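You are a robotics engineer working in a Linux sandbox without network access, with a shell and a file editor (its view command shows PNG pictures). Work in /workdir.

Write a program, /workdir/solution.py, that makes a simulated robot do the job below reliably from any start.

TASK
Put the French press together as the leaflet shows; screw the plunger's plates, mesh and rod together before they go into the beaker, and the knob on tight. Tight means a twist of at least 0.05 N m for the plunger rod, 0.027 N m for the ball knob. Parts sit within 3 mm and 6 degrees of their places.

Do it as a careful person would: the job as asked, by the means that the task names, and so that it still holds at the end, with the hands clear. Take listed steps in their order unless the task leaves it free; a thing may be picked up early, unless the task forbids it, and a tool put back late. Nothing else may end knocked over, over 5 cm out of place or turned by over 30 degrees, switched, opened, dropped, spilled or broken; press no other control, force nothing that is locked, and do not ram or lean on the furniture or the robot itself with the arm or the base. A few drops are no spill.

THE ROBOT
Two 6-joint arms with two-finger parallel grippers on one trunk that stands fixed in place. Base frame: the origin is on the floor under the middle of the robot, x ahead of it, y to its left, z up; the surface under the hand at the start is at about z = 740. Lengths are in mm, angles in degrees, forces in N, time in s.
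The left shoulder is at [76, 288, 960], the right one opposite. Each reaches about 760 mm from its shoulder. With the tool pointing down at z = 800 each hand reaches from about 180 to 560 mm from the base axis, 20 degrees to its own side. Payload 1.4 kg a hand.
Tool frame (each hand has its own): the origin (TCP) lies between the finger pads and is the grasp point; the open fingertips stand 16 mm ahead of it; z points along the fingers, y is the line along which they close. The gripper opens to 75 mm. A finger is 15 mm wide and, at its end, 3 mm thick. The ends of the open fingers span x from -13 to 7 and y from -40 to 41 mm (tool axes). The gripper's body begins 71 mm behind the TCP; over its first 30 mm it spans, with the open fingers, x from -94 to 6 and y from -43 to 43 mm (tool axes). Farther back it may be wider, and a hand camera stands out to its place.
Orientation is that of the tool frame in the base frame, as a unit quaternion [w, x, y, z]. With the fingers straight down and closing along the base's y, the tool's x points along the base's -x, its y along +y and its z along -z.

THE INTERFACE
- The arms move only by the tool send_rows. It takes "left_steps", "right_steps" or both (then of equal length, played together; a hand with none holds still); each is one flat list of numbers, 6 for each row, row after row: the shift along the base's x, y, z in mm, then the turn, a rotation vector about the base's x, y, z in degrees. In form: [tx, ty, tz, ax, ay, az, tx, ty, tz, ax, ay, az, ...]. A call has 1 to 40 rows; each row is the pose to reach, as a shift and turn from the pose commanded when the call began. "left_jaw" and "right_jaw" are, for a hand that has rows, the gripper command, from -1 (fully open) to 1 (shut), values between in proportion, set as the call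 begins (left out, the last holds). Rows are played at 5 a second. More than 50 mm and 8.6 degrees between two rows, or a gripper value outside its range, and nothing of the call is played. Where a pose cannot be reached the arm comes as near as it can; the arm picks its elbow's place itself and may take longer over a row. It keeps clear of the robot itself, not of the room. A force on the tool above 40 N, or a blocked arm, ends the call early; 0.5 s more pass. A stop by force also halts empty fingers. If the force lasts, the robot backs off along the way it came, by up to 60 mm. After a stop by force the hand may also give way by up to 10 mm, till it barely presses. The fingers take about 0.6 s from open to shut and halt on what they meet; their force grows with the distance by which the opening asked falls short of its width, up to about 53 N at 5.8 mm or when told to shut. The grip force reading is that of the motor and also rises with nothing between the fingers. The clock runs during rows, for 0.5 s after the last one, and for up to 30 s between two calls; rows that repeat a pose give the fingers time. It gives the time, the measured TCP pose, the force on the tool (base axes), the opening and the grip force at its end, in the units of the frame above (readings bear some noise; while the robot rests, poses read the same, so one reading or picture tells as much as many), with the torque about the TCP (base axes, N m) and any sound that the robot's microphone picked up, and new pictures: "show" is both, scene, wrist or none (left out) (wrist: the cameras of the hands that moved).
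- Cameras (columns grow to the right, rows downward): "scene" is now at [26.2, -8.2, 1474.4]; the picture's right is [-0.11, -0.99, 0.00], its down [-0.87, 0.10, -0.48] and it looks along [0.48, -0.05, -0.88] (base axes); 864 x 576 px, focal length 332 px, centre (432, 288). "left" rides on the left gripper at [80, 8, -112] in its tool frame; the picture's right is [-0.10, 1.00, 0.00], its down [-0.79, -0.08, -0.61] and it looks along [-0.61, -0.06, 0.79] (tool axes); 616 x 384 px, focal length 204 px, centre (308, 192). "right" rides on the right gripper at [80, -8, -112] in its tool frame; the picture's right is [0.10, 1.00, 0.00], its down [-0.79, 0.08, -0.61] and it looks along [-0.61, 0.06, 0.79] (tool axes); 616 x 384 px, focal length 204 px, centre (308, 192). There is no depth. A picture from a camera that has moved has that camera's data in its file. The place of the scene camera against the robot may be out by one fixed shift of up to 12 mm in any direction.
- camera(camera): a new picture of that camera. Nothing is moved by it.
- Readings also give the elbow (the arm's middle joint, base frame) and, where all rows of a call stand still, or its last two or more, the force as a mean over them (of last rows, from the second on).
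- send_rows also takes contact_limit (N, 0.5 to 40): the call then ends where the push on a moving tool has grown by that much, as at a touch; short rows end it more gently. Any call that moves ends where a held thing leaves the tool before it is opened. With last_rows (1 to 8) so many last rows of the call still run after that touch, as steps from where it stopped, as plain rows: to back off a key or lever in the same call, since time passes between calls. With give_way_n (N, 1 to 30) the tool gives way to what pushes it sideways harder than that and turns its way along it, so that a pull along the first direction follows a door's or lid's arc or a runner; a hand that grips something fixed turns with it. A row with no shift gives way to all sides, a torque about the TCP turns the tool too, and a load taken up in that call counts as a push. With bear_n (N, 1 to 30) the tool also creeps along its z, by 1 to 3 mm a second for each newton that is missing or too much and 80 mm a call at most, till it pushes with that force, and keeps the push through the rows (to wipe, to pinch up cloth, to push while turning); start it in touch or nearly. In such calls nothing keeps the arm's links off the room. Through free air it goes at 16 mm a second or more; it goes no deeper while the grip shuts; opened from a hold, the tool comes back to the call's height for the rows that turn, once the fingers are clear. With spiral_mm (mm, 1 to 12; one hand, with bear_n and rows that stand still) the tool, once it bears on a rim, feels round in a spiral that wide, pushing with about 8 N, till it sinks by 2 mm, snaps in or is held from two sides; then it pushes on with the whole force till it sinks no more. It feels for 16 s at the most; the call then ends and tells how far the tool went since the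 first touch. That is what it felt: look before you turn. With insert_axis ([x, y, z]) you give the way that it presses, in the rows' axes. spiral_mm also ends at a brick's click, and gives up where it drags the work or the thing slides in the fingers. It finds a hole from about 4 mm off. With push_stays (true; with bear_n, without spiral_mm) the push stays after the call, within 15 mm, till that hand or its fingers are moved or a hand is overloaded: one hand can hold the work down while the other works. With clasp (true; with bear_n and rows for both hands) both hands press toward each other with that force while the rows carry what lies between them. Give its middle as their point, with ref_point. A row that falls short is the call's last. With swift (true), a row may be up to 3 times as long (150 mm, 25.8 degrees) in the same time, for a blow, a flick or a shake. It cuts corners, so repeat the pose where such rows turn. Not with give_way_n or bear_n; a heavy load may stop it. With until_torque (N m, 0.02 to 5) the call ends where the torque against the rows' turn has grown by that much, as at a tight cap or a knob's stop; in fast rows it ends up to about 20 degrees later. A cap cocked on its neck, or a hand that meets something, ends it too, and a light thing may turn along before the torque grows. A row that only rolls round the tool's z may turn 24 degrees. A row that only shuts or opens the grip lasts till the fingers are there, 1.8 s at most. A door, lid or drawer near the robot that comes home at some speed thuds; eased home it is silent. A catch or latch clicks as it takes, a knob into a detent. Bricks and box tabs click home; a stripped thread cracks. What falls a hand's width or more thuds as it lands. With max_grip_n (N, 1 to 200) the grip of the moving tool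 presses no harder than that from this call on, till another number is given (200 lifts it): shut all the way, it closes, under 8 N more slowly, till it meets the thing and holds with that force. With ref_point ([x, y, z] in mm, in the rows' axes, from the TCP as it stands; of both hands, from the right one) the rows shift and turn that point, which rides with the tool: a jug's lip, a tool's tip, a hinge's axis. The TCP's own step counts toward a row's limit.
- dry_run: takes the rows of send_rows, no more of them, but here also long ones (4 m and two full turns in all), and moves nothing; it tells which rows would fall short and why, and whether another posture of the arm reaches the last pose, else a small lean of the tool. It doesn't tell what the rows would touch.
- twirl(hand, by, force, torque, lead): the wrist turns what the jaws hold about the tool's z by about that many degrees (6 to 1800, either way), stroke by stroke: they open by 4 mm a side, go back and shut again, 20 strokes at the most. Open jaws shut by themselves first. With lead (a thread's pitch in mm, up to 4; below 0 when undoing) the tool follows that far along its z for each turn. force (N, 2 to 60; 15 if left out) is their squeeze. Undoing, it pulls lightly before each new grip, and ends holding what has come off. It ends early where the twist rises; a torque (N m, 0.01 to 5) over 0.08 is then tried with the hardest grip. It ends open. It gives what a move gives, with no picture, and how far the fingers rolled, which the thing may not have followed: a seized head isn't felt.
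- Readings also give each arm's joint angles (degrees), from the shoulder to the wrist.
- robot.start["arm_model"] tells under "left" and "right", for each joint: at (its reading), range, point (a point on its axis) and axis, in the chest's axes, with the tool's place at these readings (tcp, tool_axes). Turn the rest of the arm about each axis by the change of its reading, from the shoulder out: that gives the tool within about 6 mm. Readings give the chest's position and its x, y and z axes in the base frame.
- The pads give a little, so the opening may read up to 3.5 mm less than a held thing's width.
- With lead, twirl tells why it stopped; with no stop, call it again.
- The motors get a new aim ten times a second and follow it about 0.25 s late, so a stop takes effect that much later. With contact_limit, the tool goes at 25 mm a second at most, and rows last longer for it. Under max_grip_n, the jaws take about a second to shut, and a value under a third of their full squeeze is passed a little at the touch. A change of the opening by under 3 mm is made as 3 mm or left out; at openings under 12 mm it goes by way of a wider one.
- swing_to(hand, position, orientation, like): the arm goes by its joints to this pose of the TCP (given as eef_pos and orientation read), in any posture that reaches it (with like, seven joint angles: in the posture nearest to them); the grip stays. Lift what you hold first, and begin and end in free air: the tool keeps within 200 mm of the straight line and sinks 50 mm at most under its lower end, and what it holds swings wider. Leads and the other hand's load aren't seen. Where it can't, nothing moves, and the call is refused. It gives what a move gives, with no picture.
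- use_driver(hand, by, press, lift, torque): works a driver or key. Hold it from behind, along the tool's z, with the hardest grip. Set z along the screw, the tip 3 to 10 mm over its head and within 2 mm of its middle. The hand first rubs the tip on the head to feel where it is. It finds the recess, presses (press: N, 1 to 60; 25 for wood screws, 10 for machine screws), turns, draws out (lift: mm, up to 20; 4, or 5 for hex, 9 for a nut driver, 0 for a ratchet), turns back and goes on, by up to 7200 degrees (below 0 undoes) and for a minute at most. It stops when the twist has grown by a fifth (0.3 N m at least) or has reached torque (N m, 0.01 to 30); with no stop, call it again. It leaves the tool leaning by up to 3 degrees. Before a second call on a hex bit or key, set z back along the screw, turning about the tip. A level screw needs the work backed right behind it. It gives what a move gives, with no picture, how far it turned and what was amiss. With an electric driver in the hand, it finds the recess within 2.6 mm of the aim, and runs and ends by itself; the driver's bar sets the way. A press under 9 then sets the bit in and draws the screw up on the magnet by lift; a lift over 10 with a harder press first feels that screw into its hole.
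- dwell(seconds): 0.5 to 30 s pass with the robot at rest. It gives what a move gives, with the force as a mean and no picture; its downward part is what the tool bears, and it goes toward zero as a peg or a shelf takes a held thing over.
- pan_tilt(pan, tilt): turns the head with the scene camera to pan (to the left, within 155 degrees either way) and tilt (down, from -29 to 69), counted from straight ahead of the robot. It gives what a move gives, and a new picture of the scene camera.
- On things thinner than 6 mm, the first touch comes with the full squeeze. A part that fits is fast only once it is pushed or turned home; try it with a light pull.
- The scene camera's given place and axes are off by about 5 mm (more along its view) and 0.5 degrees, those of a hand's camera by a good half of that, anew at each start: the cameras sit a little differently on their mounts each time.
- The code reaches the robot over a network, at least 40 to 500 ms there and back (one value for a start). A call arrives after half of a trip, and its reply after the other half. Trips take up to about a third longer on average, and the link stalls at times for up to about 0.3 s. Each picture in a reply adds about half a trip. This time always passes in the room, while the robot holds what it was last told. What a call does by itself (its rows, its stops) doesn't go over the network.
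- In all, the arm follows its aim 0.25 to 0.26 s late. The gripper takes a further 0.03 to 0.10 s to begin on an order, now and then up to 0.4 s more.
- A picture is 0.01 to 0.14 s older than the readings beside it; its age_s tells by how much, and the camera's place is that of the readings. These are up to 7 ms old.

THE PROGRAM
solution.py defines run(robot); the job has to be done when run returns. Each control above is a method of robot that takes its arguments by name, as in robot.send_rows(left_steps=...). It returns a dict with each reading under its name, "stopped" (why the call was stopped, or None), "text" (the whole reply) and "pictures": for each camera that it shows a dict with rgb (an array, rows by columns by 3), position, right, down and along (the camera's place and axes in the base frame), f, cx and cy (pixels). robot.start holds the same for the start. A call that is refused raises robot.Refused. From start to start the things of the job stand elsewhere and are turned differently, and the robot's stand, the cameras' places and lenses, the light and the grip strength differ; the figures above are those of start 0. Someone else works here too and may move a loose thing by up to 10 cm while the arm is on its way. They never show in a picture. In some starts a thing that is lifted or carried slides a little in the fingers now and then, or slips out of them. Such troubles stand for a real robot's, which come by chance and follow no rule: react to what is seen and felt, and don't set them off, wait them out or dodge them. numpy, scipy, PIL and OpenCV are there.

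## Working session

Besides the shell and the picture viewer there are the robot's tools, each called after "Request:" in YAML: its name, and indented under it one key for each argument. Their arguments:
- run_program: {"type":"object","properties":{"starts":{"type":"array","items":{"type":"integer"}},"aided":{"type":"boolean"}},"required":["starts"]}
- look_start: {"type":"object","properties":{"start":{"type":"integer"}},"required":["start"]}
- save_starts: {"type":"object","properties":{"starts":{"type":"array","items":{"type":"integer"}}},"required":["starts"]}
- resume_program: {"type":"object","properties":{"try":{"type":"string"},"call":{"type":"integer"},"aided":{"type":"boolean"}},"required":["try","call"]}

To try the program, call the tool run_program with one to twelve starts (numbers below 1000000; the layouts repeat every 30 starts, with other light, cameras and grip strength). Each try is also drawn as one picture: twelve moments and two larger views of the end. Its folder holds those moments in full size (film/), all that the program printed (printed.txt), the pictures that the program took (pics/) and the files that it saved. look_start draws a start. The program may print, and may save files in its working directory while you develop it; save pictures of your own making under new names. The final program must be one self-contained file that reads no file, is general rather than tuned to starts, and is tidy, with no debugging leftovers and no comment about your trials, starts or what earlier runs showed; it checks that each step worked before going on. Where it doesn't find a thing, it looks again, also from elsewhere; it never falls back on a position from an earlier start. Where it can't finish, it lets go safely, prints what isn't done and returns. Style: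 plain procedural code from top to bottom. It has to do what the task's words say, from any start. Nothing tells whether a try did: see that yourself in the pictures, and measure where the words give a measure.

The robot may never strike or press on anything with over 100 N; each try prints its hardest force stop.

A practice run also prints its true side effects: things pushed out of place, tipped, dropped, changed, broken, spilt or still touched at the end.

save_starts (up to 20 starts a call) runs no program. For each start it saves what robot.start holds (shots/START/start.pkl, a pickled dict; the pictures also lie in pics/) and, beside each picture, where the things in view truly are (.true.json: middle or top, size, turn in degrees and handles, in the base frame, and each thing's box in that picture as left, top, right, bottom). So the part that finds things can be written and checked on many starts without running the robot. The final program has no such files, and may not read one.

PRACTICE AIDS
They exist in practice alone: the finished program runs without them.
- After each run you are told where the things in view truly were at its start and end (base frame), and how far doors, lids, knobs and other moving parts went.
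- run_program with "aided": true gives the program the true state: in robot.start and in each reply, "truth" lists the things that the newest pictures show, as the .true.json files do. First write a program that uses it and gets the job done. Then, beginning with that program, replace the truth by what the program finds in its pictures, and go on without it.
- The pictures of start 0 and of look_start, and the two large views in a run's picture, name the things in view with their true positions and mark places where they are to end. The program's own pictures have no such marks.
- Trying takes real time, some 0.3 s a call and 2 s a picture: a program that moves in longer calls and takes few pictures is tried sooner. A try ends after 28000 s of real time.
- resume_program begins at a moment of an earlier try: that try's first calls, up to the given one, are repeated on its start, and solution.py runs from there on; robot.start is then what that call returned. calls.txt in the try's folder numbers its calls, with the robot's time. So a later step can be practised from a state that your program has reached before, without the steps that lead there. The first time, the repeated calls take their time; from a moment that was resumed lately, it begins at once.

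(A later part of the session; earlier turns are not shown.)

```bash
cd /workdir && cat src/40_arm.py src/50_motion.py src/60_survey.py
```

```text
# ---------------------------------------------------------------- the arms: readings and true poses

JOINTS = [0, 1, 3, 4, 5, 6]
SAG = np.array([0, 0.06, 0.05, 0.5, 1.7, 0])  # degrees that a joint bends unread for each N m
SOFTNESS = np.array([0.72, 0.72, 0.72, 1.43, 5.7, 5.7]) + SAG  # and that it stays behind its aim in all


def new_arm(robot, side):
    """All that is known about one arm."""
    start, model = robot.start, robot.start["arm_model"][side]
    arm = dict(robot=robot, side=side, sign=1 if side == "left" else -1, offsets=np.zeros(6), stand=np.eye(4), mount=np.eye(4),
               sightings=[], touches=[], load=None,
               chest=pose(start["chest position"], np.array(start["chest axes"], float).T),
               tool=pose(model["tcp"], Rotation.from_matrix(np.array(model["tool_axes"]).T).as_matrix()),
               points=np.array(model["point"], float)[JOINTS], axes=unit(np.array(model["axis"], float)[JOINTS]),
               at=np.array(model["at"], float)[JOINTS], limits=np.array(model["range"], float)[JOINTS])
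    arm["shoulder"] = carry(arm["chest"], arm["points"][0])
    take_reading(arm, start)
    arm["aim"] = arm["joints"]
    arm["given_mount"] = inverse(chain(arm, arm["joints"])[0]) @ camera_of(start["pictures"][side])
    return arm


def chain(arm, joints):
    """The tool's pose at these joint angles, and a point on each joint's axis with its direction."""
    frame, points, axes = arm["chest"], [], []
    for point, axis, angle in zip(arm["points"], arm["axes"], joints - arm["at"]):
        points.append(carry(frame, point))
        axes.append(frame[:3, :3] @ axis)
        frame = frame @ turned(np.eye(4), axis * angle, point)
    return frame @ arm["tool"], np.array(points), np.array(axes)


def true_chain(arm, joints):
    """The same with the errors of the arm's stand, its joints' offsets and their sag under its weight."""
    tool, points, axes = chain(arm, joints)
    masses = [(1, 1.3, points[1:3].mean(0)), (2, 0.9, points[2:4].mean(0)), (3, 0.45, points[3:5].mean(0)),
              (4, 0.35, points[5]), (5, 0.8, carry(tool, [-35, 0, -95]))]
    torques = sum((np.arange(6) <= last) * np.sum(np.cross(place - points, -0.00981 * mass * UP) * axes, 1)
                  for last, mass, place in masses)
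    tool, points, axes = chain(arm, joints + arm["offsets"] + SAG * torques)
    return arm["stand"] @ tool, carry(arm["stand"], points), axes @ arm["stand"][:3, :3].T


def solve(arm, goal, joints, model=true_chain):
    """Joint readings near the given ones that bring the tool to goal, and by how much they miss it."""
    for _ in range(25):
        tool, points, axes = model(arm, joints)
        miss = np.r_[goal[:3, 3] - tool[:3, 3], 5 * turn_of(goal @ inverse(tool))]
        if length(miss) < 0.02:
            break
        slopes = np.c_[np.radians(np.cross(axes, tool[:3, 3] - points)), 5 * axes].T
        step = np.linalg.solve(slopes.T @ slopes + 0.01 * np.eye(6), slopes.T @ miss)
        joints = np.clip(joints + step * min(1, 25 / np.abs(step).max()), *arm["limits"].T)
    return joints, length(miss)


def take_reading(arm, reply):
    side = arm["side"]
    w, x, y, z = reply[side + "_orientation"]
    read = pose(reply[side + "_eef_pos"], Rotation.from_quat([x, y, z, w]).as_matrix())
    arm["joints"] = solve(arm, read, np.array(reply[side + "_joint angles"], float)[JOINTS], chain)[0]
    arm["opening"] = reply[side + "_opening"]
    arm["force"] = np.array(reply[side + "_contact_force"], float)


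def tool_pose(arm):
    return true_chain(arm, arm["joints"])[0]


def place_view(arm, view):
    view["tool"] = true_chain(arm, view["joints"])[0]
    view["camera"] = view["tool"] @ arm["mount"] @ arm["given_mount"]
    return view


def hand_view(arm, picture):
    """A hand camera's picture, with the true pose of the camera and the places of the fingers in it."""
    joints = solve(arm, camera_of(picture) @ inverse(arm["given_mount"]), arm["joints"], chain)[0]
    view = place_view(arm, dict(view_of(picture, None), picture=picture, joints=joints, opening=arm["opening"]))

    def covered(corners):
        mask = np.zeros(view["open"].shape, np.uint8)
        cv2.fillConvexPoly(mask, cv2.convexHull(project(view, carry(view["tool"], corners)).round().astype(np.int32)), 1)
        return cv2.dilate(mask, np.ones((5, 5), np.uint8)) > 0

    view["open"] = ~covered(PALM_CORNERS)
    view["fingers"] = {side: covered((FINGER_CORNERS + [0, arm["opening"] / 2, 0]) * [1, side, 1]) for side in (-1, 1)}
    return view


def fit_mount(arm, picture):
    """How the camera truly sits on the hand, from the open fingers in its picture; and how well they match."""
    ends = (FINGER_EDGES + np.sign(FINGER_EDGES) * [0, (arm["opening"] - 75) / 2, 0]) * [1, arm["sign"], 1]
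    lines = [np.linspace(a, b, int(length(b - a) / 2)) for a, b in ends]
    shape = dict(points=np.vstack(lines), directions=unit(np.vstack([np.gradient(line, axis=0) for line in lines])), height=0)
    view = view_of(picture, arm["given_mount"])
    across, along = view["camera"][:3, :2].T, view["camera"][:3, 2]
    play = [4, 4, 4, 0.2, 0.2, 0.2]
    fits = [locate(view, shape, pose(along * depth), 8, play, axes=across) for depth in (-8, -4, 0, 4, 8)]
    frame, match, _ = fit(view, shape, max(fits, key=lambda result: result[1])[0], play, expected=np.eye(4))
    return inverse(frame), match



# ---------------------------------------------------------------- moving

def send(arm, path, opening=None, look=False, **options):
    """Send the arm through these joint readings. Gives a view at the end, if asked for."""
    side = arm["side"]
    if opening is not None:
        options[side + "_jaw"] = float(np.clip(1 - opening / 37.5, -1, 1))
    for first in range(0, len(path), 40):
        part, start = path[first:first + 40], chain(arm, arm["aim"])[0]
        goals = [chain(arm, joints)[0] for joints in part]
        rows = [np.r_[goal[:3, 3] - start[:3, 3], turn_of(goal @ inverse(start))] for goal in goals]
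        reply = arm["robot"].send_rows(**{side + "_steps": np.round(rows, 3).ravel().tolist()}, **options,
                                       show="wrist" if look and first + 40 >= len(path) else "none")
        take_reading(arm, reply)
        arm["aim"] = arm["joints"] if reply["stopped"] or "out of reach" in reply["text"] else part[-1]
        arm["tight"] = "the torque grew" in (reply["stopped"] or "")
        if reply["stopped"] and not arm["tight"]:
            raise Mishap(f"the {side} arm was stopped: {reply['stopped']}")
    if look:
        picture = reply.get("pictures", {}).get(side)
        return hand_view(arm, picture) if picture else look_now(arm)


def look_now(arm):
    view = hand_view(arm, arm["robot"].camera(camera=arm["side"])["pictures"][arm["side"]])
    arm["joints"] = view["joints"]
    return view


def aim_pose(arm):
    return true_chain(arm, arm["aim"])[0]


def between(start, goal, step):
    """Poses on the straight way from start to goal, at most step and 7 degrees apart."""
    shift, turn = goal[:3, 3] - start[:3, 3], turn_of(goal @ inverse(start))
    count = int(np.ceil(max(length(shift) / step, length(turn) / 7, 1)))
    return [shifted(turned(start, turn * share, start[:3, 3]), shift * share) for share in np.arange(1, count + 1) / count]


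def move(arm, *goals, step=36.0, rest=1, **options):
    """Take the tool along straight lines through these poses, and rest for some rows."""
    path = [arm["aim"]]
    for start, goal in zip([aim_pose(arm), *goals], goals):
        for waypoint in between(start, goal, step):
            joints, miss = solve(arm, waypoint, path[-1])
            if miss > 25:
                raise Mishap(f"the {arm['side']} hand doesn't reach {np.round(waypoint[:3, 3])}")
            pieces = len(between(chain(arm, path[-1])[0], chain(arm, joints)[0], 42))
            path += list(np.linspace(path[-1], joints, pieces + 1)[1:])
    return send(arm, path[1:] + path[-1:] * rest, **options)


def shift_hand(arm, shift, **options):
    return move(arm, shifted(aim_pose(arm), shift), **options)


def raise_hand(arm, height, **options):
    return move(arm, within_reach(arm, shifted(aim_pose(arm), UP * height), 0), step=10, **options)


def sag(arm):
    """How far the tool is below its aim; less than nothing where it presses on something."""
    return (aim_pose(arm) - tool_pose(arm))[2, 3]


def set_fingers(arm, opening, **options):
    return send(arm, [arm["aim"]] * 3, opening=opening, **options)


def grips(arm, width):
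    return -4.5 < arm["opening"] - width < 1.2


def pressing(arm, joints, force):
    """The aim at which the soft joints stay at these angles and press the tool straight down with this force."""
    tool, points, axes = true_chain(arm, joints)
    return joints + SOFTNESS * np.sum(np.cross(tool[:3, 3] - points, -0.001 * force * UP) * axes, 1)


def steer(arm, point, target, near):
    """Nudge the tool till this point of it is at target by the readings."""
    for _ in range(4):
        miss = target - carry(tool_pose(arm), point)
        if length(miss * [1, 1, 0.5]) < near:
            return
        miss[2] = max(miss[2], -7 - sag(arm))
        shift_hand(arm, miss * (0.9 if length(miss) > 4 else 0.7), step=10)


def lower(arm, point, target, step, push):
    """Take this point of the tool straight down to target. Tells how far above it something stopped it.

    It stops where the aim has gone push mm farther than the tool; the soft arm then presses with some 0.7 N a mm."""
    pressed = -7.0  # the joints' play, till the tool has begun to sink
    while True:
        miss = target - carry(tool_pose(arm), point)
        if miss[2] > -0.7 or pressed > push:
            return -miss[2]
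        drop = min(step, 0.3 - miss[2]) if pressed < 2 else min(step, 3.0)
        shift_hand(arm, [*np.clip(0.7 * miss[:2], -1.5, 1.5), -drop], step=4)
        sunk = (target - carry(tool_pose(arm), point) - miss)[2]
        pressed = drop - sunk + (0 if sunk > 0.7 * drop else pressed)


# ---------------------------------------------------------------- reaching and keeping clear

def bearing(arm, place):
    """The heading from the shoulder to a place."""
    return heading(np.asarray(place) - arm["shoulder"])


def reaches(arm, goal, spare=8.0):
    """Whether the tool can take this pose, and one a little higher and farther out."""
    toward = bearing(arm, goal[:3, 3])
    joints = np.array([-arm["sign"] * toward, 25, 80, 60, 90, 0])
    joints, miss = solve(arm, shifted(goal, spare * (level(toward) + UP)), joints)
    return miss < 0.1 and np.all(np.abs(joints[:, None] - arm["limits"]) > 2)


def within_reach(arm, goal, spare=8.0):
    """This pose of the tool, pitched away from the shoulder as far as it takes to reach it."""
    for pitch in range(0, 57, 3):
        pitched = turned(goal, -pitch * level(bearing(arm, goal[:3, 3]) + 90), goal[:3, 3])
        if reaches(arm, pitched, spare):
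            return pitched
    raise Mishap(f"the {arm['side']} hand doesn't reach {np.round(goal[:3, 3])}")


def facing(arm, place, twist=0.0):
    """The tool's pose at a place, facing away from the shoulder but for a twist."""
    return within_reach(arm, pose(place, tool_axes(bearing(arm, place) + twist)))


def posts_of(part, frame=None):
    """Upright cylinders round a part, or along a tray's rim: rows of x, y, foot, top and radius."""
    frame, shape = part["pose"] if frame is None else frame, part["shape"]
    if shape is TRAY:
        rings = [(95 * level(side) + along * level(side + 90), 5) for side in (0, 90, 180, 270) for along in range(-95, 95, 5)]
    else:
        rings = [((0, 0, 0), shape["radius"])] + [((60, 0, 0), 20)] * (part["name"] == "frame")
    return np.array([[*carry(frame, foot), frame[2, 3] + shape["height"], radius] for foot, radius in rings])


def hand_posts(arm, tool, opening):
    """The same round the fingers, the gripper's body and the camera."""
    half, side = opening / 2, 8 * arm["sign"]
    balls = np.array([[0, half + 2, 10, 8], [-8, half + 6, -12, 14], [-12, half + 11, -42, 19], [-45, half + 11, -45, 15],
                      [-5, 52, -66, 14], [-45, 52, -66, 14], [-80, 52, -66, 16], [-80, 18, -66, 16], [-5, 18, -66, 14]])
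    balls = np.vstack([balls, balls * [1, -1, 1, 1], [[45, side / 2, -107, 14], [88, side, -118, 24]]])
    centres, radii = carry(tool, balls[:, :3]), balls[:, 3]
    return np.c_[centres[:, :2], centres[:, 2] - radii, centres[:, 2] + radii, radii]


def room(posts, things):
    """The least gap between these cylinders and the things, beside or above them."""
    others = np.vstack([[[0, 0, 0, 0, 0]]] + [posts_of(thing) for thing in things])
    beside = np.linalg.norm(posts[:, None, :2] - others[:, :2], axis=2) - posts[:, None, 4] - others[:, 4]
    return np.maximum(beside, posts[:, None, 2] - others[:, 3]).min()


def clear_height(arm, tool, opening, things, lowest):
    """The height, from lowest on, at which this pose of the tool leaves the hand and its load room among the things."""
    posts, load = [hand_posts(arm, tool, opening)], arm["load"]
    if load:
        motion = shifted(tool @ load["in_hand"] @ inverse(load["pose"]), -UP * load["slack"])
        posts += [posts_of(part, motion @ part["pose"]) for part in load["stack"]]
    for height in np.arange(lowest, 1150, 10):
        if room(np.vstack(posts) + np.array([0, 0, 1, 1, 0]) * (height - tool[2, 3]), things) > 14:
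            break
    return height


def travel(arm, goal, things, **options):
    """Go to goal so that the hand passes over the things. A load is kept as low as they allow."""
    start, load = aim_pose(arm), arm["load"]
    things = [thing for thing in things if not load or thing["stack"] is not load["stack"]]
    opening = max(arm["opening"], options.get("opening", 0))
    lowest = (min if load else max)(start[2, 3], goal[2, 3])
    ends = [shifted(end, UP * (lowest - end[2, 3])) for end in (start, goal)]
    way = [ends[0], *between(*ends, 24)]
    heights = maximum_filter1d([clear_height(arm, tool, opening, things, lowest) for tool in way], 3)
    heights = np.minimum(np.maximum.accumulate(heights), np.maximum.accumulate(heights[::-1])[::-1])
    heights = np.r_[start[2, 3], heights, goal[2, 3]]
    corners = [within_reach(arm, shifted(tool, UP * (heights[k + 1] - lowest))) for k, tool in enumerate(way) if np.ptp(heights[k:k + 3]) > 1]
    return move(arm, *corners, goal, step=28.0 if load else 36.0, **options)


def park(arm):
    """Bring the empty hand up and out to its own side."""
    now = aim_pose(arm)
    rise = [facing(arm, [now[0, 3], now[1, 3], 975])] if now[2, 3] < 975 else []
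    move(arm, *rise, facing(arm, [270, 470 * arm["sign"], 985]), opening=75)


def clear_away(arm):
    """Park a hand that isn't out at its own side."""
    if tool_pose(arm)[1, 3] * arm["sign"] < 440 or tool_pose(arm)[2, 3] < 950:
        park(arm)

# ---------------------------------------------------------------- the first look round

def table_map(view, height=TABLE + 8):
    """The picture laid out on the table in cells of 2 mm, with the table's own colour as 1."""
    x, y = np.meshgrid(np.arange(120.0, 800, 2), np.arange(-660.0, 560, 2), indexing="ij")
    places = np.stack([x, y, np.full_like(x, height)], -1)
    pixels = project(view, places)
    seen = in_sight(view, places, pixels)
    colours = colours_at(view["image"], pixels)
    brightness = colours.sum(2) * seen
    white = np.median(colours[brightness > np.percentile(brightness[seen], 60)], axis=0)
    return places, colours / white, seen


def find_tray(view, blue):
    """The pose of the blue or the teal tray in a picture, or None."""
    places, colours, seen = table_map(view)
    red, green, azure = np.moveaxis(colours, -1, 0)
    own = azure if blue else green
    mask = seen & ((own - red) / (own + red + 0.05) > 0.13) & ((azure > 1.1 * green) == blue)
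    mask = cv2.morphologyEx(mask.astype(np.uint8), cv2.MORPH_OPEN, np.ones((3, 3), np.uint8))
    count, labels = cv2.connectedComponents(cv2.dilate(mask, np.ones((7, 7), np.uint8)))
    best, best_match = None, 0.55
    for label in range(1, count):
        cells = places[(labels == label) & (mask > 0)][:, :2].astype(np.float32)
        middle, size, angle = cv2.minAreaRect(cells)
        if 140 < min(size) and max(size) < 280:
            play = [30, 30, 30, 8, 8, 8] if "tool" in view else [30, 30, 8, 1, 1, 8]
            frame, match, points = fit(view, TRAY, pose([*middle, TABLE], rotation(UP * angle)), play, windows=(12, 12, 8, 5, 3, 2, 1.5))
            if match > best_match and points > 95:
                best, best_match = frame, match
    return best


def tray_sighting(view, blue, expected):
    """The outline of a tray in a view: points on the tray, their pixels and the edge's normals. None if unseen."""
    seen = find_tray(view, blue)
    if seen is None:
        return None
    seen = seen @ pose(axes=rotation(UP * 90 * round((heading(expected[:2, 0]) - heading(seen[:2, 0])) / 90)))
    points, directions = edges_of(TRAY, seen, view)
    _, pixels, normals, shown = edge_lines(view, seen, points, directions)
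    offsets, plain = nearest_edges(view, pixels, normals, 1.5)
    keep = np.flatnonzero(shown & (plain > 0.5) & (np.abs(offsets) < 0.8))[::3]
    return view, blue, points[keep], (pixels + normals * offsets[:, None])[keep], normals[keep]


def fit_arm(arm, trays):
    """Set the arm's errors so that the trays lie flat and in one place in all its sightings, and its touches are on the table.

    Gives the trays' places."""
    def apply(values):
        arm["offsets"] = values[:6]
        arm["stand"] = shifted(turned(np.eye(4), [0, values[9], 0], np.array([350, 0, 900])), values[6:9])
        return [pose([x, y, TABLE], rotation(UP * yaw)) for x, y, yaw in values[10:].reshape(2, 3)]

    def misses(values):
        places, result = apply(values), [values[:10] / [1.5, 2, 2, 4, 3, 4, 20, 20, 4, 1], (values[10:] - first) / 15]
        result.append([(carry(true_chain(arm, joints)[0], FINGERTIP)[2] - TABLE) / 0.3 for joints in arm["touches"]])
        for view, blue, points, pixels, normals in arm["sightings"]:
            place_view(arm, view)
            result += [np.arcsinh(np.sum((project(view, carry(places[blue], points)) - pixels) * normals, 1)) / 2,
                       (view["tool"] - chain(arm, view["joints"])[0])[:3, 3] / 12]
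        return np.concatenate(result)

    first = np.ravel([[*tray[:2, 3], heading(tray[:2, 0])] for tray in trays])
    return apply(least_squares(misses, np.r_[np.zeros(10), first], method="lm", ftol=1e-4, max_nfev=500).x)


def calibrate(arm, trays):
    """Find the camera's seat and the arm's errors from pictures of the teal and the blue tray.

    Gives the trays' poses as this hand sees them, and the views."""
    own = int(arm["side"] == "left")
    middle = trays[own][:3, 3] + 215 * UP
    stands = [(middle - back * level(bearing(arm, middle) + twist), twist)
              for back, twist in [(130, 0), (105, 35), (105, -35), (-20, 0), (150, 20), (60, -20), (60, 20)]]
    stands.insert(4, (np.array([330, (trays[0][1, 3] + trays[1][1, 3]) / 2, TABLE + 220]), 40 * arm["sign"]))
    sightings, views, best_mount = arm["sightings"], [], 0.0
    for place, twist in stands:
        picture = move(arm, facing(arm, place, twist), rest=2, look=True, opening=75)["picture"]
        mount, match = fit_mount(arm, picture) if best_mount < 0.9 else (None, 0)
        if match > best_mount:
            arm["mount"], best_mount = mount, match
        views.append(hand_view(arm, picture))
        sightings += filter(None, (tray_sighting(views[-1], blue, trays[blue]) for blue in (0, 1)))
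        enough = len(views) >= 5 and sum(sighting[1] == own for sighting in sightings) >= 3 and best_mount > 0.8
        if sightings and (enough or len(views) == 1):
            trays = fit_arm(arm, trays)
        if enough:
            return trays, [place_view(arm, view) for view in views]
    raise Mishap(f"the {arm['side']} hand's camera doesn't see its tray or its fingers well enough")


def touch_table(arm, places, radius, near, things):
    """Feel the table with the shut fingers, about radius from the shoulder at one of these places, and note the readings."""
    costs = np.abs(np.linalg.norm((places - arm["shoulder"])[:, :2], axis=1) - radius) + 0.6 * np.linalg.norm(places - near, axis=1)
    for place in places[np.argsort(costs)[:6000:12]]:
        tool = pose(place + UP * FINGERTIP[2], tool_axes(bearing(arm, place)))
        if room(hand_posts(arm, tool, 0), things) > 25:
            travel(arm, shifted(tool, UP * 22), things, opening=0)
            height = lower(arm, FINGERTIP, place - UP * 16, 4, 4)
            if 2 < height < 30:
                arm["touches"].append(arm["joints"])
            shift_hand(arm, UP * 35, step=12)
            return


def scene_view(robot, pan=0, tilt=55):
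    picture = robot.pan_tilt(pan=pan, tilt=tilt)["pictures"]["scene"]
    return view_of(picture, camera_of(picture))
```

```bash
cd /workdir && cat src/65_finding.py
```

```text
# ---------------------------------------------------------------- the parts, and where they are

# How freely a part shifts and turns: where it stands, as the fingers shut on it, and once it hangs in them.
STANDING = [20, 20, 0.02, 0.05, 0.05, 5]
LEANING = [2, 2, 0.02, 5, 5, 5]
GRIPPED = [3, 3, 0.1, 0.3, 0.3, 5]
CARRIED = [0.08, 0.08, 2, 0.7, 0.7, 2]


def new_part(name, shape, plain, grip, depth, width, squeeze, aside=0.0, perch=0.0, slack=10):
    """A part that starts on a stand of height perch; in a picture at least the share plain of its edges shows.

    It is gripped at the height grip, aside from its axis and depth beyond the TCP, where it has this width.
    It can slide down by slack and still be held."""
    part = dict(name=name, shape=shape, plain=plain, grip=grip, depth=depth, width=width, squeeze=squeeze,
                aside=aside, perch=perch, slack=slack, pose=None, home=None, turns=0.0)
    part["stack"] = [part]
    return part


def spot(part, height):
    return carry(part["pose"], UP * height)


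def foot_height(part):
    """How high a part's foot is above that of the lowest part that it is joined to."""
    return max([-carry(inverse(part["pose"]), spot(other, 0))[2] for other in part["stack"] if other is not part] + [0])


def bodies(parts):
    return [(part["shape"], part["pose"]) for part in parts]


def apart_from(job, *parts):
    """The known parts that are neither these nor joined to them."""
    return [part for part in job["parts"] if part["pose"] is not None and all(part["stack"] is not other["stack"] for other in parts)]


def put_at(part, frame):
    """Note a part's new pose; what is joined to it has gone along."""
    if part["pose"] is not None:
        motion = frame @ inverse(part["pose"])
        for other in part["stack"]:
            other["pose"] = motion @ other["pose"]
    part["pose"] = frame


def covering(part, *others):
    """What may hide some of a part: the things joined to it, and these others with theirs."""
    return bodies([member for group in (part, *others) for member in group["stack"] if member is not part])


def see_standing(view, part, reach, *others):
    """Renew a standing part's pose from a view. Tells whether it is there; close to where it was, less of it need show."""
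    hidden = covering(part, *others)
    frame, match, _ = locate(view, part["shape"], part["pose"], reach, STANDING, hidden)
    if reach < 12 and match < part["plain"] + 0.25:
        farther, better, _ = locate(view, part["shape"], part["pose"], 12, STANDING, hidden)
        if better > max(match, part["plain"]) + 0.12:
            frame, match = farther, better
    there = match > part["plain"] * (1 if reach > 5 else 0.8)
    if there:
        put_at(part, frame)
    return there


def hold_at(part, in_hand):
    """Note how a part has come to lie in the hand."""
    part["in_hand"] = part["as_gripped"] = in_hand


def see_held(view, part, *others, play=CARRIED):
    """Renew a held part's pose from a view. Tells whether it shows plainly."""
    put_at(part, view["tool"] @ part["in_hand"])
    frame, match, _ = fit(view, part["shape"], part["pose"], play, covering(part, *others),
                          expected=view["tool"] @ part["as_gripped"], pivot=UP * part["grip"])
    if match > part["plain"]:
        put_at(part, frame)
        part["in_hand"] = inverse(view["tool"]) @ frame
    return match > part["plain"]


def rod_top(view, frame):
    """The height on the rod's axis at which its dark end shows against the bright table; None against a dark ground."""
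    heights = np.arange(160.0, 112, -0.5)
    shade = colours_at(view["image"], project(view, carry(frame, heights[:, None] * UP))).mean(1)
    dark = np.flatnonzero(shade < 0.55 * shade[0])
    return heights[dark[0]] if len(dark) and shade[0] > 70 else None


def see_gripped(view, part):
    """Note how a standing part lies in the fingers, which have drawn it to their middle in shutting."""
    in_hand = inverse(view["tool"]) @ part["pose"]
    across = carry(in_hand, UP * part["grip"])[1]
    hold_at(part, shifted(in_hand, [0, np.sign(across) * part["aside"] - across, 0]))
    see_held(view, part, play=GRIPPED)
    hold_at(part, part["in_hand"])
    if part["name"] == "rod":
        part.update(top=rod_top(view, part["pose"]) or 155.0, shape=ROD if part["shape"] is ROD_IN_SOCKET else part["shape"])


def see_slide(view, part, *others):
    """Note it where a view shows plainly that a held part has slid down, swung or rolled in the fingers. Others, close below, stop it soon."""
    top = rod_top(view, view["tool"] @ part["in_hand"]) if part["name"] == "rod" else None
    if top and top < part["top"] - 2:
        hold_at(part, part["in_hand"] @ pose(UP * (top - part["top"])))
    frame, shape, hidden = view["tool"] @ part["in_hand"], part["shape"], covering(part, *others)
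    _, match, count = fit(view, shape, frame, CARRIED, hidden, pivot=UP * part["grip"])
    if match < part["plain"] + 0.2 and shape is not ROD:
        swing = view["tool"][:3, 1] * np.degrees(3.5 / max(shape["radius"], part["grip"]))
        slid = [shifted(turned(frame, swing * k, carry(frame, UP * part["grip"])), -UP * drop)
                for k in ([0] if shape is KNOB or shape is PLUNGER else range(-3, 4)) for drop in range(0, 9 if others else part["slack"] + 7, 4)]
        rolled = search(view, shape, frame, 6, hidden) if shape is SPRING or shape is MESH else [frame]
        for starts, gain in [(slid, 0.15), (rolled, 0.35)]:
            fits = [fit(view, shape, start, CARRIED, hidden, (3, 2, 1.5), pivot=UP * part["grip"]) for start in starts]
            other, better, _ = max(fits, key=lambda result: result[1] * (result[2] > 0.7 * count))
            if better > max(match + gain, part["plain"] + 0.15):
                hold_at(part, inverse(view["tool"]) @ other)
                break


def face_handle(part, views):
    """Turn the frame's pose so that its x points along the handle, whose outline the views show."""
    line = np.vstack([np.linspace(a, b, int(length(b - a) / 4), endpoint=False) for a, b in zip(HANDLE, HANDLE[1:])])
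    directions = unit(np.gradient(line, axis=0))
    frames = [pose(part["pose"][:3, 3], rotation(UP * angle)) for angle in range(0, 360, 4)]
    scores = np.zeros(len(frames))
    for view in views:
        for k, frame in enumerate(frames):
            eye = view["camera"][:3, 3]
            across = 5.5 * unit(np.cross(directions, carry(inverse(frame), eye) - line))
            placed, pixels, normals, seen = edge_lines(view, frame, np.vstack([line + across, line - across]), np.vstack([directions] * 2))
            match = (pixel_values(view["field"], pixels) * (normals[:, 0] - 1j * normals[:, 1]) ** 2).real
            scores[k] += np.sum((match - 0.3) * (seen & ~hides(FRAME, frame, placed, eye)))
    part["pose"] = frames[scores.argmax()]


def at_home(part, place, within):
    """Whether a place is that at which a part was first found."""
    return part["home"] is None or length((place - part["home"])[:2]) < within


def clearance(part, place):
    """How high above the ground a part's foot is where it stands at a place: on its perch, or on the parts joined to it."""
    return part["perch"] * at_home(part, place, 25) + foot_height(part)


def rest_height(job, part, place):
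    """The height of a part's foot where it stands at a place, in a tray or on the table."""
    in_tray = any(np.abs(carry(inverse(tray), place)[:2]).max() < 97 for tray in job["trays"])
    return TABLE + 4 * in_tray + clearance(part, place)


def find(job, part, views, centre, reach):
    """Search several views for a part that stands within reach of centre. Tells whether it was found."""
    shape, others = part["shape"], apart_from(job, part)
    tried, best, best_score = [], None, part["plain"] + 0.015 * (7 - len(views))

    def vacant(frame):
        return all(length((frame - other["pose"])[:2, 3]) > 0.7 * (shape["radius"] + other["shape"]["radius"]) for other in others)

    for view in views:
        candidates = search(view, shape, pose([*centre[:2], rest_height(job, part, centre)]), reach, count=16)
        for candidate in list(filter(vacant, candidates))[:4]:
            sight = (candidate - view["camera"])[:3, 3]
            candidate = shifted(candidate, sight / sight[2] * (rest_height(job, part, candidate[:3, 3]) - candidate[2, 3]))
            if any(length((candidate - old)[:2, 3]) < 5 for old in tried):
                continue
            tried.append(candidate)
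            frames, matches, counts = zip(*[locate(other, shape, candidate, 4, STANDING, bodies(others)) for other in views])
            weights = np.minimum(2 * np.array(counts) / (max(counts) + 1), 1) * (np.array(counts) > 12)
            frame, score = frames[np.argmax(weights * matches)], weights @ matches / max(weights.sum(), 2)
            if score > best_score and vacant(frame):
                best, best_score = frame, score
    if best is not None:
        put_at(part, best)
        part["home"] = spot(part, 0) if part["home"] is None else part["home"]
        part["depth"] = max(part["depth"], FINGERTIP[2] - 1 - part["grip"] - clearance(part, spot(part, 0)))
        if part["name"] == "frame":
            face_handle(part, views)
    return best is not None


def find_askew(part, views, centre, reach):
    """Search several views for a part that has fallen onto something, where it may lean. Tells whether it was found."""
    shape, best, best_score = part["shape"], None, part["plain"] + 0.1
    leans = [np.eye(3)] + [rotation(16 * level(angle)) for angle in range(0, 360, 60)]
    for view in views[:4]:
        starts = [start for axes in leans for start in search(view, shape, pose([*centre[:2], TABLE + 14], axes), reach, count=2)]
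        seen = max((fit(view, shape, start, LEANING) for start in starts), key=lambda result: result[1] * (result[2] > 30))[0]
        sight = (seen - view["camera"])[:3, 3]
        for height in range(2, 34, 3):
            frame = shifted(seen, sight / sight[2] * (TABLE + height - seen[2, 3]))
            fits = [fit(other, shape, frame, LEANING) for other in views]
            score = np.mean([match for _, match, _ in fits])
            if score > best_score:
                best, best_score = pose(frame[:3, 3], rotation(np.median([-righting(found[:3, 2]) for found, _, _ in fits], axis=0))), score
    if best is not None:
        put_at(part, best)
    return best is not None


def look_for(job, arm, part, centre, reach):
    """Look round a place from above, and from more and more sides, till the part is found."""
    views = []
    for back, left, twist in [(90, 0, 25), (90, 0, -25), (150, 0, 0), (20, 0, 0), (70, 110, 0), (70, -110, 0)]:
        toward = bearing(arm, centre)
        place = np.r_[centre[:2], TABLE + 235] - back * level(toward) + left * level(toward + 90)
        radius = length((place - arm["shoulder"])[:2])
        place += (np.clip(radius, 200, 500) - radius) * level(bearing(arm, place))
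        views.append(travel(arm, facing(arm, place, twist), apart_from(job), rest=2, look=True))
        if len(views) >= 2 and find(job, part, views, centre, reach * (1 if len(views) < 5 else 1.7)):
            return
    raise Mishap(f"the {part['name']} is not to be seen")
```

```bash
cd /workdir && cat src/70_skills.py
```

```text
# ---------------------------------------------------------------- taking, aiming and setting down

def planned_hold(part, pitch, side=1):
    """The pose that a part will have in a hand that takes it with this pitch."""
    axes = tool_axes(0, pitch)
    return inverse(pose([0, side * part["aside"], part["grip"]] - axes @ [-7 if part["aside"] else -2, 0, part["depth"]], axes))


def holding(in_hand, yaw, place):
    """The pose of a tool that faces yaw and holds its load upright, with the foot at place."""
    up = in_hand[:3, 2]
    forward = unit(np.cross([0, 1, 0], up))
    axes = rotation(UP * yaw) @ np.array([forward, np.cross(up, forward), up])
    return pose(place - axes @ in_hand[:3, 3], axes)


def best_stance(arm, holds, place, rise, opening, things):
    """Of these holds, the first that reaches from place up by rise, and a yaw at which the hand has room."""
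    options = []
    for twist in (0, 15, -15, 30, -30, 45, -45, 60, -60, 80, -80):
        yaw = bearing(arm, place) + twist
        for hold in holds:
            tool = holding(hold, yaw, place)
            if reaches(arm, shifted(tool, UP * rise)) and reaches(arm, tool):
                gap = room(np.vstack([hand_posts(arm, tool, opening - shut) for shut in (0, 15, 30)]), things)
                if gap > 14:
                    return hold, yaw
                options.append((gap - abs(twist) / 30, hold, yaw))
                break
    if not options or max(option[0] for option in options) < -4:
        raise Mishap(f"the {arm['side']} hand can't get at {np.round(place)}")
    return max(options, key=lambda option: option[0])[1:]


def holds_for(arm, part, highest, side=1):
    """The ways to hold a part, by rising pitch, in which the hand can bring its foot to the place highest."""
    holds = [planned_hold(part, pitch, side) for pitch in range(0, 52, 3)]
    while holds and not reaches(arm, holding(holds[0], bearing(arm, highest), highest)):
        holds.pop(0)
    return holds


def come_down_on(job, arm, part, holds, opening):
    """Bring the open fingers round a part, looking on the way. Tells whether it was where it had been seen."""
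    rims = [dict(shape=TRAY, pose=tray) for tray in job["trays"] if not at_home(part, spot(part, 0), 8)]
    hold, yaw = best_stance(arm, holds, spot(part, 0), 60, opening, apart_from(job, part) + rims)
    above = holding(hold, yaw, spot(part, 60))
    if not see_standing(travel(arm, above, apart_from(job), opening=opening, rest=2, look=True), part, 16):
        return False
    if not see_standing(move(arm, holding(hold, yaw, spot(part, 34 if part["grip"] > 50 else 18)), rest=2, look=True), part, 4):
        return False
    goal = holding(hold, yaw, spot(part, 0))
    shift_hand(arm, goal[:3, 3] - tool_pose(arm)[:3, 3], step=8)
    steer(arm, np.zeros(3), goal[:3, 3], 1.0)
    return see_standing(look_now(arm), part, 3)


def check_load(arm, view, *others):
    """Make sure that the load, which hangs free, is still in the hand, and see how it lies there."""
    load = arm["load"]
    if not grips(arm, load["width"]):
        raise Mishap(f"the {load['name']} has slipped out of the fingers")
    see_slide(view, load, *others)
    see_held(view, load, *others)


def take(job, arm, part, highest, side=1):
    """Grip and lift a part so that its foot can be brought to the place highest, unless the hand has it already."""
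    opening = min(75, part["width"] + 32)
    for _ in range(4):
        if arm["load"] is part:
            return
        if come_down_on(job, arm, part, holds_for(arm, part, highest, side), opening):
            view = set_fingers(arm, 0, max_grip_n=part["squeeze"], look=True)
            if grips(arm, part["width"]):
                arm["load"], arm["way_back"] = part, []
                see_gripped(view, part)
                shift_hand(arm, UP * 14, step=4)
                check_load(arm, shift_hand(arm, UP * (11 + part["slack"]), step=10, look=True))
                return
            set_fingers(arm, opening)
        raise_hand(arm, 25)
        look_for(job, arm, part, spot(part, 0), 115)
    raise Mishap(f"the {part['name']} can't be gripped")


def bring(job, arm, tip, guide, mouth, seat):
    """Carry the load to above the part guide, turned so that the hand has room down to where it will sit. Gives that yaw."""
    load = arm["load"]
    lead = -15 if load["shape"] is PLUNGER else 30  # so far beyond the guide, the load leaves it in view
    for _ in range(3):
        yaw = best_stance(arm, [load["in_hand"]], spot(guide, seat), mouth - tip - seat + 10, 75, apart_from(job, load, guide))[1]
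        ahead = within_reach(arm, holding(load["in_hand"], yaw, spot(guide, mouth - tip + 15 + load["slack"]) + lead * level(yaw)))
        view = travel(arm, ahead, apart_from(job), rest=2, look=True)
        check_load(arm, view)
        if see_standing(view, guide, 16, load):
            job["errand"] = dict(arm=arm, part=load, guide=guide, seat=seat, outlook=ahead)
            arm["way_back"] = [holding(load["in_hand"], yaw, spot(guide, mouth - tip + 11))]
            move(arm, within_reach(arm, shifted(arm["way_back"][0], UP * load["slack"])), *arm["way_back"], step=10)
            return yaw
        look_for(job, arm, guide, spot(guide, 0), 115)
    raise Mishap(f"the {guide['name']} isn't where it was seen")


def align(arm, tip, guide, target):
    """Bring the point at height tip of the load to target, given from the foot of the standing part guide."""
    load = arm["load"]
    for _ in range(5):
        view = look_now(arm)
        check_load(arm, view, guide)
        see_standing(view, guide, 3, load)
        goal = spot(guide, 0) + target
        if lean(load["pose"][:3, 2]) > 1.2:
            move(arm, turned(aim_pose(arm), righting(load["pose"][:3, 2]), spot(load, tip)))
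        elif length((goal - spot(load, tip)) * [1, 1, 0.3]) < 0.9:
            return
        steer(arm, carry(load["in_hand"], UP * tip), goal, 0.6)


def feel_down(arm, tip, guide, target, step, push):
    """Lower the load's point at height tip toward target. Gives the height that it gets to; both count from guide's foot."""
    return target[2] + lower(arm, carry(arm["load"]["in_hand"], UP * tip), spot(guide, 0) + target, step, push)


def thread_on(arm, tip, guide, mouth, least, most, yaw, push):
    """Lower the load's point at height tip through the mouth of guide, by least to most. Tells how deep it went.

    Where it catches, it is tried at the likeliest place beside that is left."""
    load, line = arm["load"], np.arange(-4.8, 4.9, 0.3)
    ahead, left = (cells.ravel() for cells in np.meshgrid(line, line))
    places = np.outer(ahead, level(yaw)) + np.outer(left, level(yaw + 90))
    chance, height, drift = np.exp(-0.5 * (ahead / 2) ** 2 - 0.5 * (left / 1.4) ** 2), mouth + 5, np.zeros(3)
    for _ in range(16):
        beside = places[chance.argmax()] - drift
        align(arm, tip, guide, beside + UP * height)
        depth = mouth - feel_down(arm, tip, guide, beside + UP * (mouth - most), 2.5, push)
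        if depth > least and grips(arm, load["width"]):
            return depth
        view = look_now(arm)
        plain = see_held(view, load, guide)
        see_standing(view, guide, 3, load)
        met = (spot(load, tip) - spot(guide, 0)) * [1, 1, 0]
        chance *= 1 - 0.6 * np.exp(-(np.linalg.norm(places - met, axis=1) / 1.6) ** 4)
        drift += 0.4 * (np.clip(met - beside, -2.5, 2.5) - drift)
        if depth < -3 and plain:  # it has slid along the line of sight
            sight = carry(load["in_hand"], UP * tip) - (arm["mount"] @ arm["given_mount"])[:3, 3]
            hold_at(load, shifted(load["in_hand"], sight * min(-depth - 1, 5) / abs(sight @ load["in_hand"][:3, 2])))
        height = mouth + 5 - max(depth, 0)
        shift_hand(arm, UP * (push + 4), step=5)
    raise Mishap(f"the {load['name']} doesn't go onto the {guide['name']}")


def set_home(arm, tip, guide, seat, step):
    """Lower the load till it, or the fingertips, rest with its point at height tip about seat above the foot of guide."""
    for beside in [0 * UP] + [1.5 * level(angle) for angle in (0, 180, 90, 270, 45, 225, 135, 315)]:
        if feel_down(arm, tip, guide, beside + UP * (seat + 12), step, 6) < seat + 14:
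            if feel_down(arm, tip, guide, beside + UP * (seat - 8), 3, 5.5) < seat + 9:
                return
        shift_hand(arm, UP * 10, step=5)
    raise Mishap(f"the {arm['load']['name']} doesn't go home")


def let_go(arm, rise):
    """Take the push off, open the fingers and rise. Gives a view from there."""
    shift_hand(arm, UP * max(0.0, -sag(arm) - 2))
    set_fingers(arm, min(75, arm["load"]["width"] + 16))
    arm["load"] = None
    return raise_hand(arm, rise, rest=2, look=True)


def put_down(job, arm, place):
    """Stand the load on the table. Tells whether it is seen there."""
    load = arm["load"]
    place = place + UP * foot_height(load)
    yaw = best_stance(arm, [load["in_hand"]], place, 30, load["width"] + 16, apart_from(job, load))[1]
    check_load(arm, travel(arm, holding(load["in_hand"], yaw, place + UP * (18 + load["slack"])), apart_from(job), look=True))
    move(arm, holding(load["in_hand"], yaw, place + UP * 12), step=8)
    lower(arm, load["in_hand"][:3, 3], place - UP * 10, 3, 4)
    put_at(load, pose(place, rotation(UP * heading((tool_pose(arm) @ load["in_hand"])[:2, 0]))))
    return see_standing(let_go(arm, 55), load, 12)


def join(load, guide, seat):
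    """Note that the load now sits on guide, with its foot seat above that part's foot."""
    put_at(load, pose(spot(guide, seat), rotation(UP * heading(load["pose"][:2, 0]))))
    stack = guide["stack"] + load["stack"]
    for part in stack:
        part["stack"] = stack


def sits(view, part, guide, seat, margin=0.0):
    """Whether a view shows a part upright on guide, with its foot seat above that part's foot, and more plainly than what it is to cover."""
    put_at(part, pose(spot(guide, seat), rotation(UP * heading(part["pose"][:2, 0]))))
    bare = locate(view, guide["shape"], guide["pose"], 5, STANDING)[1] if guide["name"] in ("bottom plate", "spring plate", "collar") else 0
    return locate(view, part["shape"], part["pose"], 5, STANDING, covering(part, guide))[1] > max(bare, part["plain"] + margin)


def leave_on(arm, guide, seat, rise):
    """Let go of the load, and make sure that it sits on guide."""
    load = arm["load"]
    view = let_go(arm, rise)
    if not sits(view, load, guide, seat):
        raise Mishap(f"the {load['name']} doesn't sit on the {guide['name']}")
    join(load, guide, seat)
    see_standing(view, load, 5)


def leave_in(arm, guide, seat, rise):
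    """Let go of the load, which has been felt to rest inside guide, and make sure that this has stayed in its place."""
    load = arm["load"]
    view = let_go(arm, rise)
    if not see_standing(view, guide, 16) or load["shape"] is BEAKER and not sits(view, load, guide, seat, 0.11):
        raise Mishap(f"the {load['name']} doesn't stand in the {guide['name']}")
    join(load, guide, seat)


# ---------------------------------------------------------------- screwing

def stand_on_thread(job, arm, guide, mouth, play):
    """Stand the load on a thread, into which it sinks by play, and leave the open fingers round it.

    The thread's tip, mouth above the foot of guide, is first felt twice with the flat beside the load's hole."""
    load = arm["load"]
    yaw = bring(job, arm, 0, guide, mouth, mouth - play - 6)
    felt = []
    for side in (90, -90, 0, 180):
        if len(felt) < 2:
            beside = 5.2 * level(yaw + side)
            align(arm, 0, guide, beside + UP * (mouth + 7))
            height = feel_down(arm, 0, guide, beside + UP * (mouth - 7), 2, 3)
            felt += [height] * int(height > mouth - 4)
            move(arm, *arm["way_back"], step=5)
    if not felt or thread_on(arm, 0, guide, min(np.mean(felt), min(felt) + 0.7), 0.55 * play, play + 5, yaw, 3.5) > play + 3.5:
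        raise Mishap(f"the {load['name']} doesn't meet its thread")
    join(load, guide, mouth - play)
    let_go(arm, 0)


def wrist_sweep(arm, part):
    """A hold on a standing part, and the yaws between which the hand can turn it."""
    for half in (100, 90, 80, 65, 50):
        yaws = bearing(arm, spot(part, 0)) + np.linspace(half, -half, 9)
        for pitch in range(0, 22, 3):
            hold = planned_hold(part, pitch)
            if all(reaches(arm, holding(hold, yaw, spot(part, 0)), 4) for yaw in yaws[[4, 0, 8, 2, 6]]):
                return hold, yaws
    raise Mishap(f"the {arm['side']} hand can't turn the {part['name']} there")


def get_round(job, arm, part):
    """Bring the open fingers round a part that is to be screwed, unless they are there."""
    for _ in range(4):
        if length(tool_pose(arm)[:3, 3] - spot(part, part["grip"])) < 20:
            return
        if not come_down_on(job, arm, part, holds_for(arm, part, spot(part, 60)), part["width"] + 30):
            raise_hand(arm, 25)
            look_for(job, arm, part, spot(part, 0), 115)
    raise Mishap(f"the fingers don't get round the {part['name']}")


def wind_to(arm, part, hold, yaw, **options):
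    """Turn the open fingers round a part till the hand faces yaw."""
    now = heading(np.cross(aim_pose(arm)[:3, 1], UP))
    return move(arm, *[holding(hold, angle, spot(part, 0)) for angle in np.linspace(now, yaw, int(abs(yaw - now) / 25) + 2)[1:]], **options)


def grip_at(arm, part, guide, hold, yaw, width, squeeze):
    """Wind the open fingers to yaw, centre them on a part that stands on guide, and shut them."""
    if not see_standing(wind_to(arm, part, hold, yaw, rest=2, look=True), guide, 16):
        raise Mishap(f"the {guide['name']} isn't seen under the hand")
    steer(arm, hold[:3, 3], spot(part, 0), 1.0)
    set_fingers(arm, 0, max_grip_n=squeeze)
    if not grips(arm, width):
        raise Mishap(f"the fingers missed the {part['name']}")


def run_down(arm, part, guide, seat, turns, squeeze, push):
    """With the open fingers round a part, spin it clockwise, stroke by stroke, down a thread of 1 mm pitch toward seat.

    The hand aims push mm too low, so that friction keeps the other half of the thread from turning along."""
    hold, yaws = wrist_sweep(arm, part)
    while part["turns"] < turns:
        grip_at(arm, part, guide, hold, yaws[0], part["width"], squeeze)
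        sunk = carry(tool_pose(arm), hold[:3, 3])[2] - spot(part, 0)[2] + min(sag(arm), 0)
        move(arm, *[holding(hold, yaw, spot(part, sunk - push)) for yaw in yaws])
        send(arm, [arm["aim"]] * 2, opening=part["width"] + 30)
        part["turns"] += (yaws[0] - yaws[-1]) / 360
        part["pose"][2, 3] = max(part["pose"][2, 3] - (yaws[0] - yaws[-1]) / 360, spot(guide, seat)[2])


def tighten(arm, part, guide, hold, yaw, width, force, torque):
    """Turn a part a short way while pressing it down, so that friction holds what it is screwed to.

    Tells whether the twist reached torque, or was so great that the holes of guide turned along."""
    grip_at(arm, part, guide, hold, yaw, width, 200)
    path, spin = [arm["aim"]], heading(guide["pose"][:2, 0])
    for angle in range(2, 29, 2):
        path.append(solve(arm, turned(aim_pose(arm), -UP * angle, tool_pose(arm)[:3, 3]), path[-1])[0])
    send(arm, [pressing(arm, path[0], force * min(k / 7, 1)) for k in range(1, 10)])
    send(arm, [pressing(arm, joints, force) for joints in path], until_torque=torque)
    tight = arm["tight"]
    if not tight:
        send(arm, [pressing(arm, path[-1], force * k / 5) for k in range(4, -1, -1)])
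    set_fingers(arm, width + 30)
    holes = guide["shape"]["holes"][0]
    if not tight and holes and see_standing(wind_to(arm, part, hold, yaw, rest=2, look=True), guide, 8):
        tight = abs(wrapped(heading(guide["pose"][:2, 0]) - spin, 360 / holes)) > 8
    return tight
```

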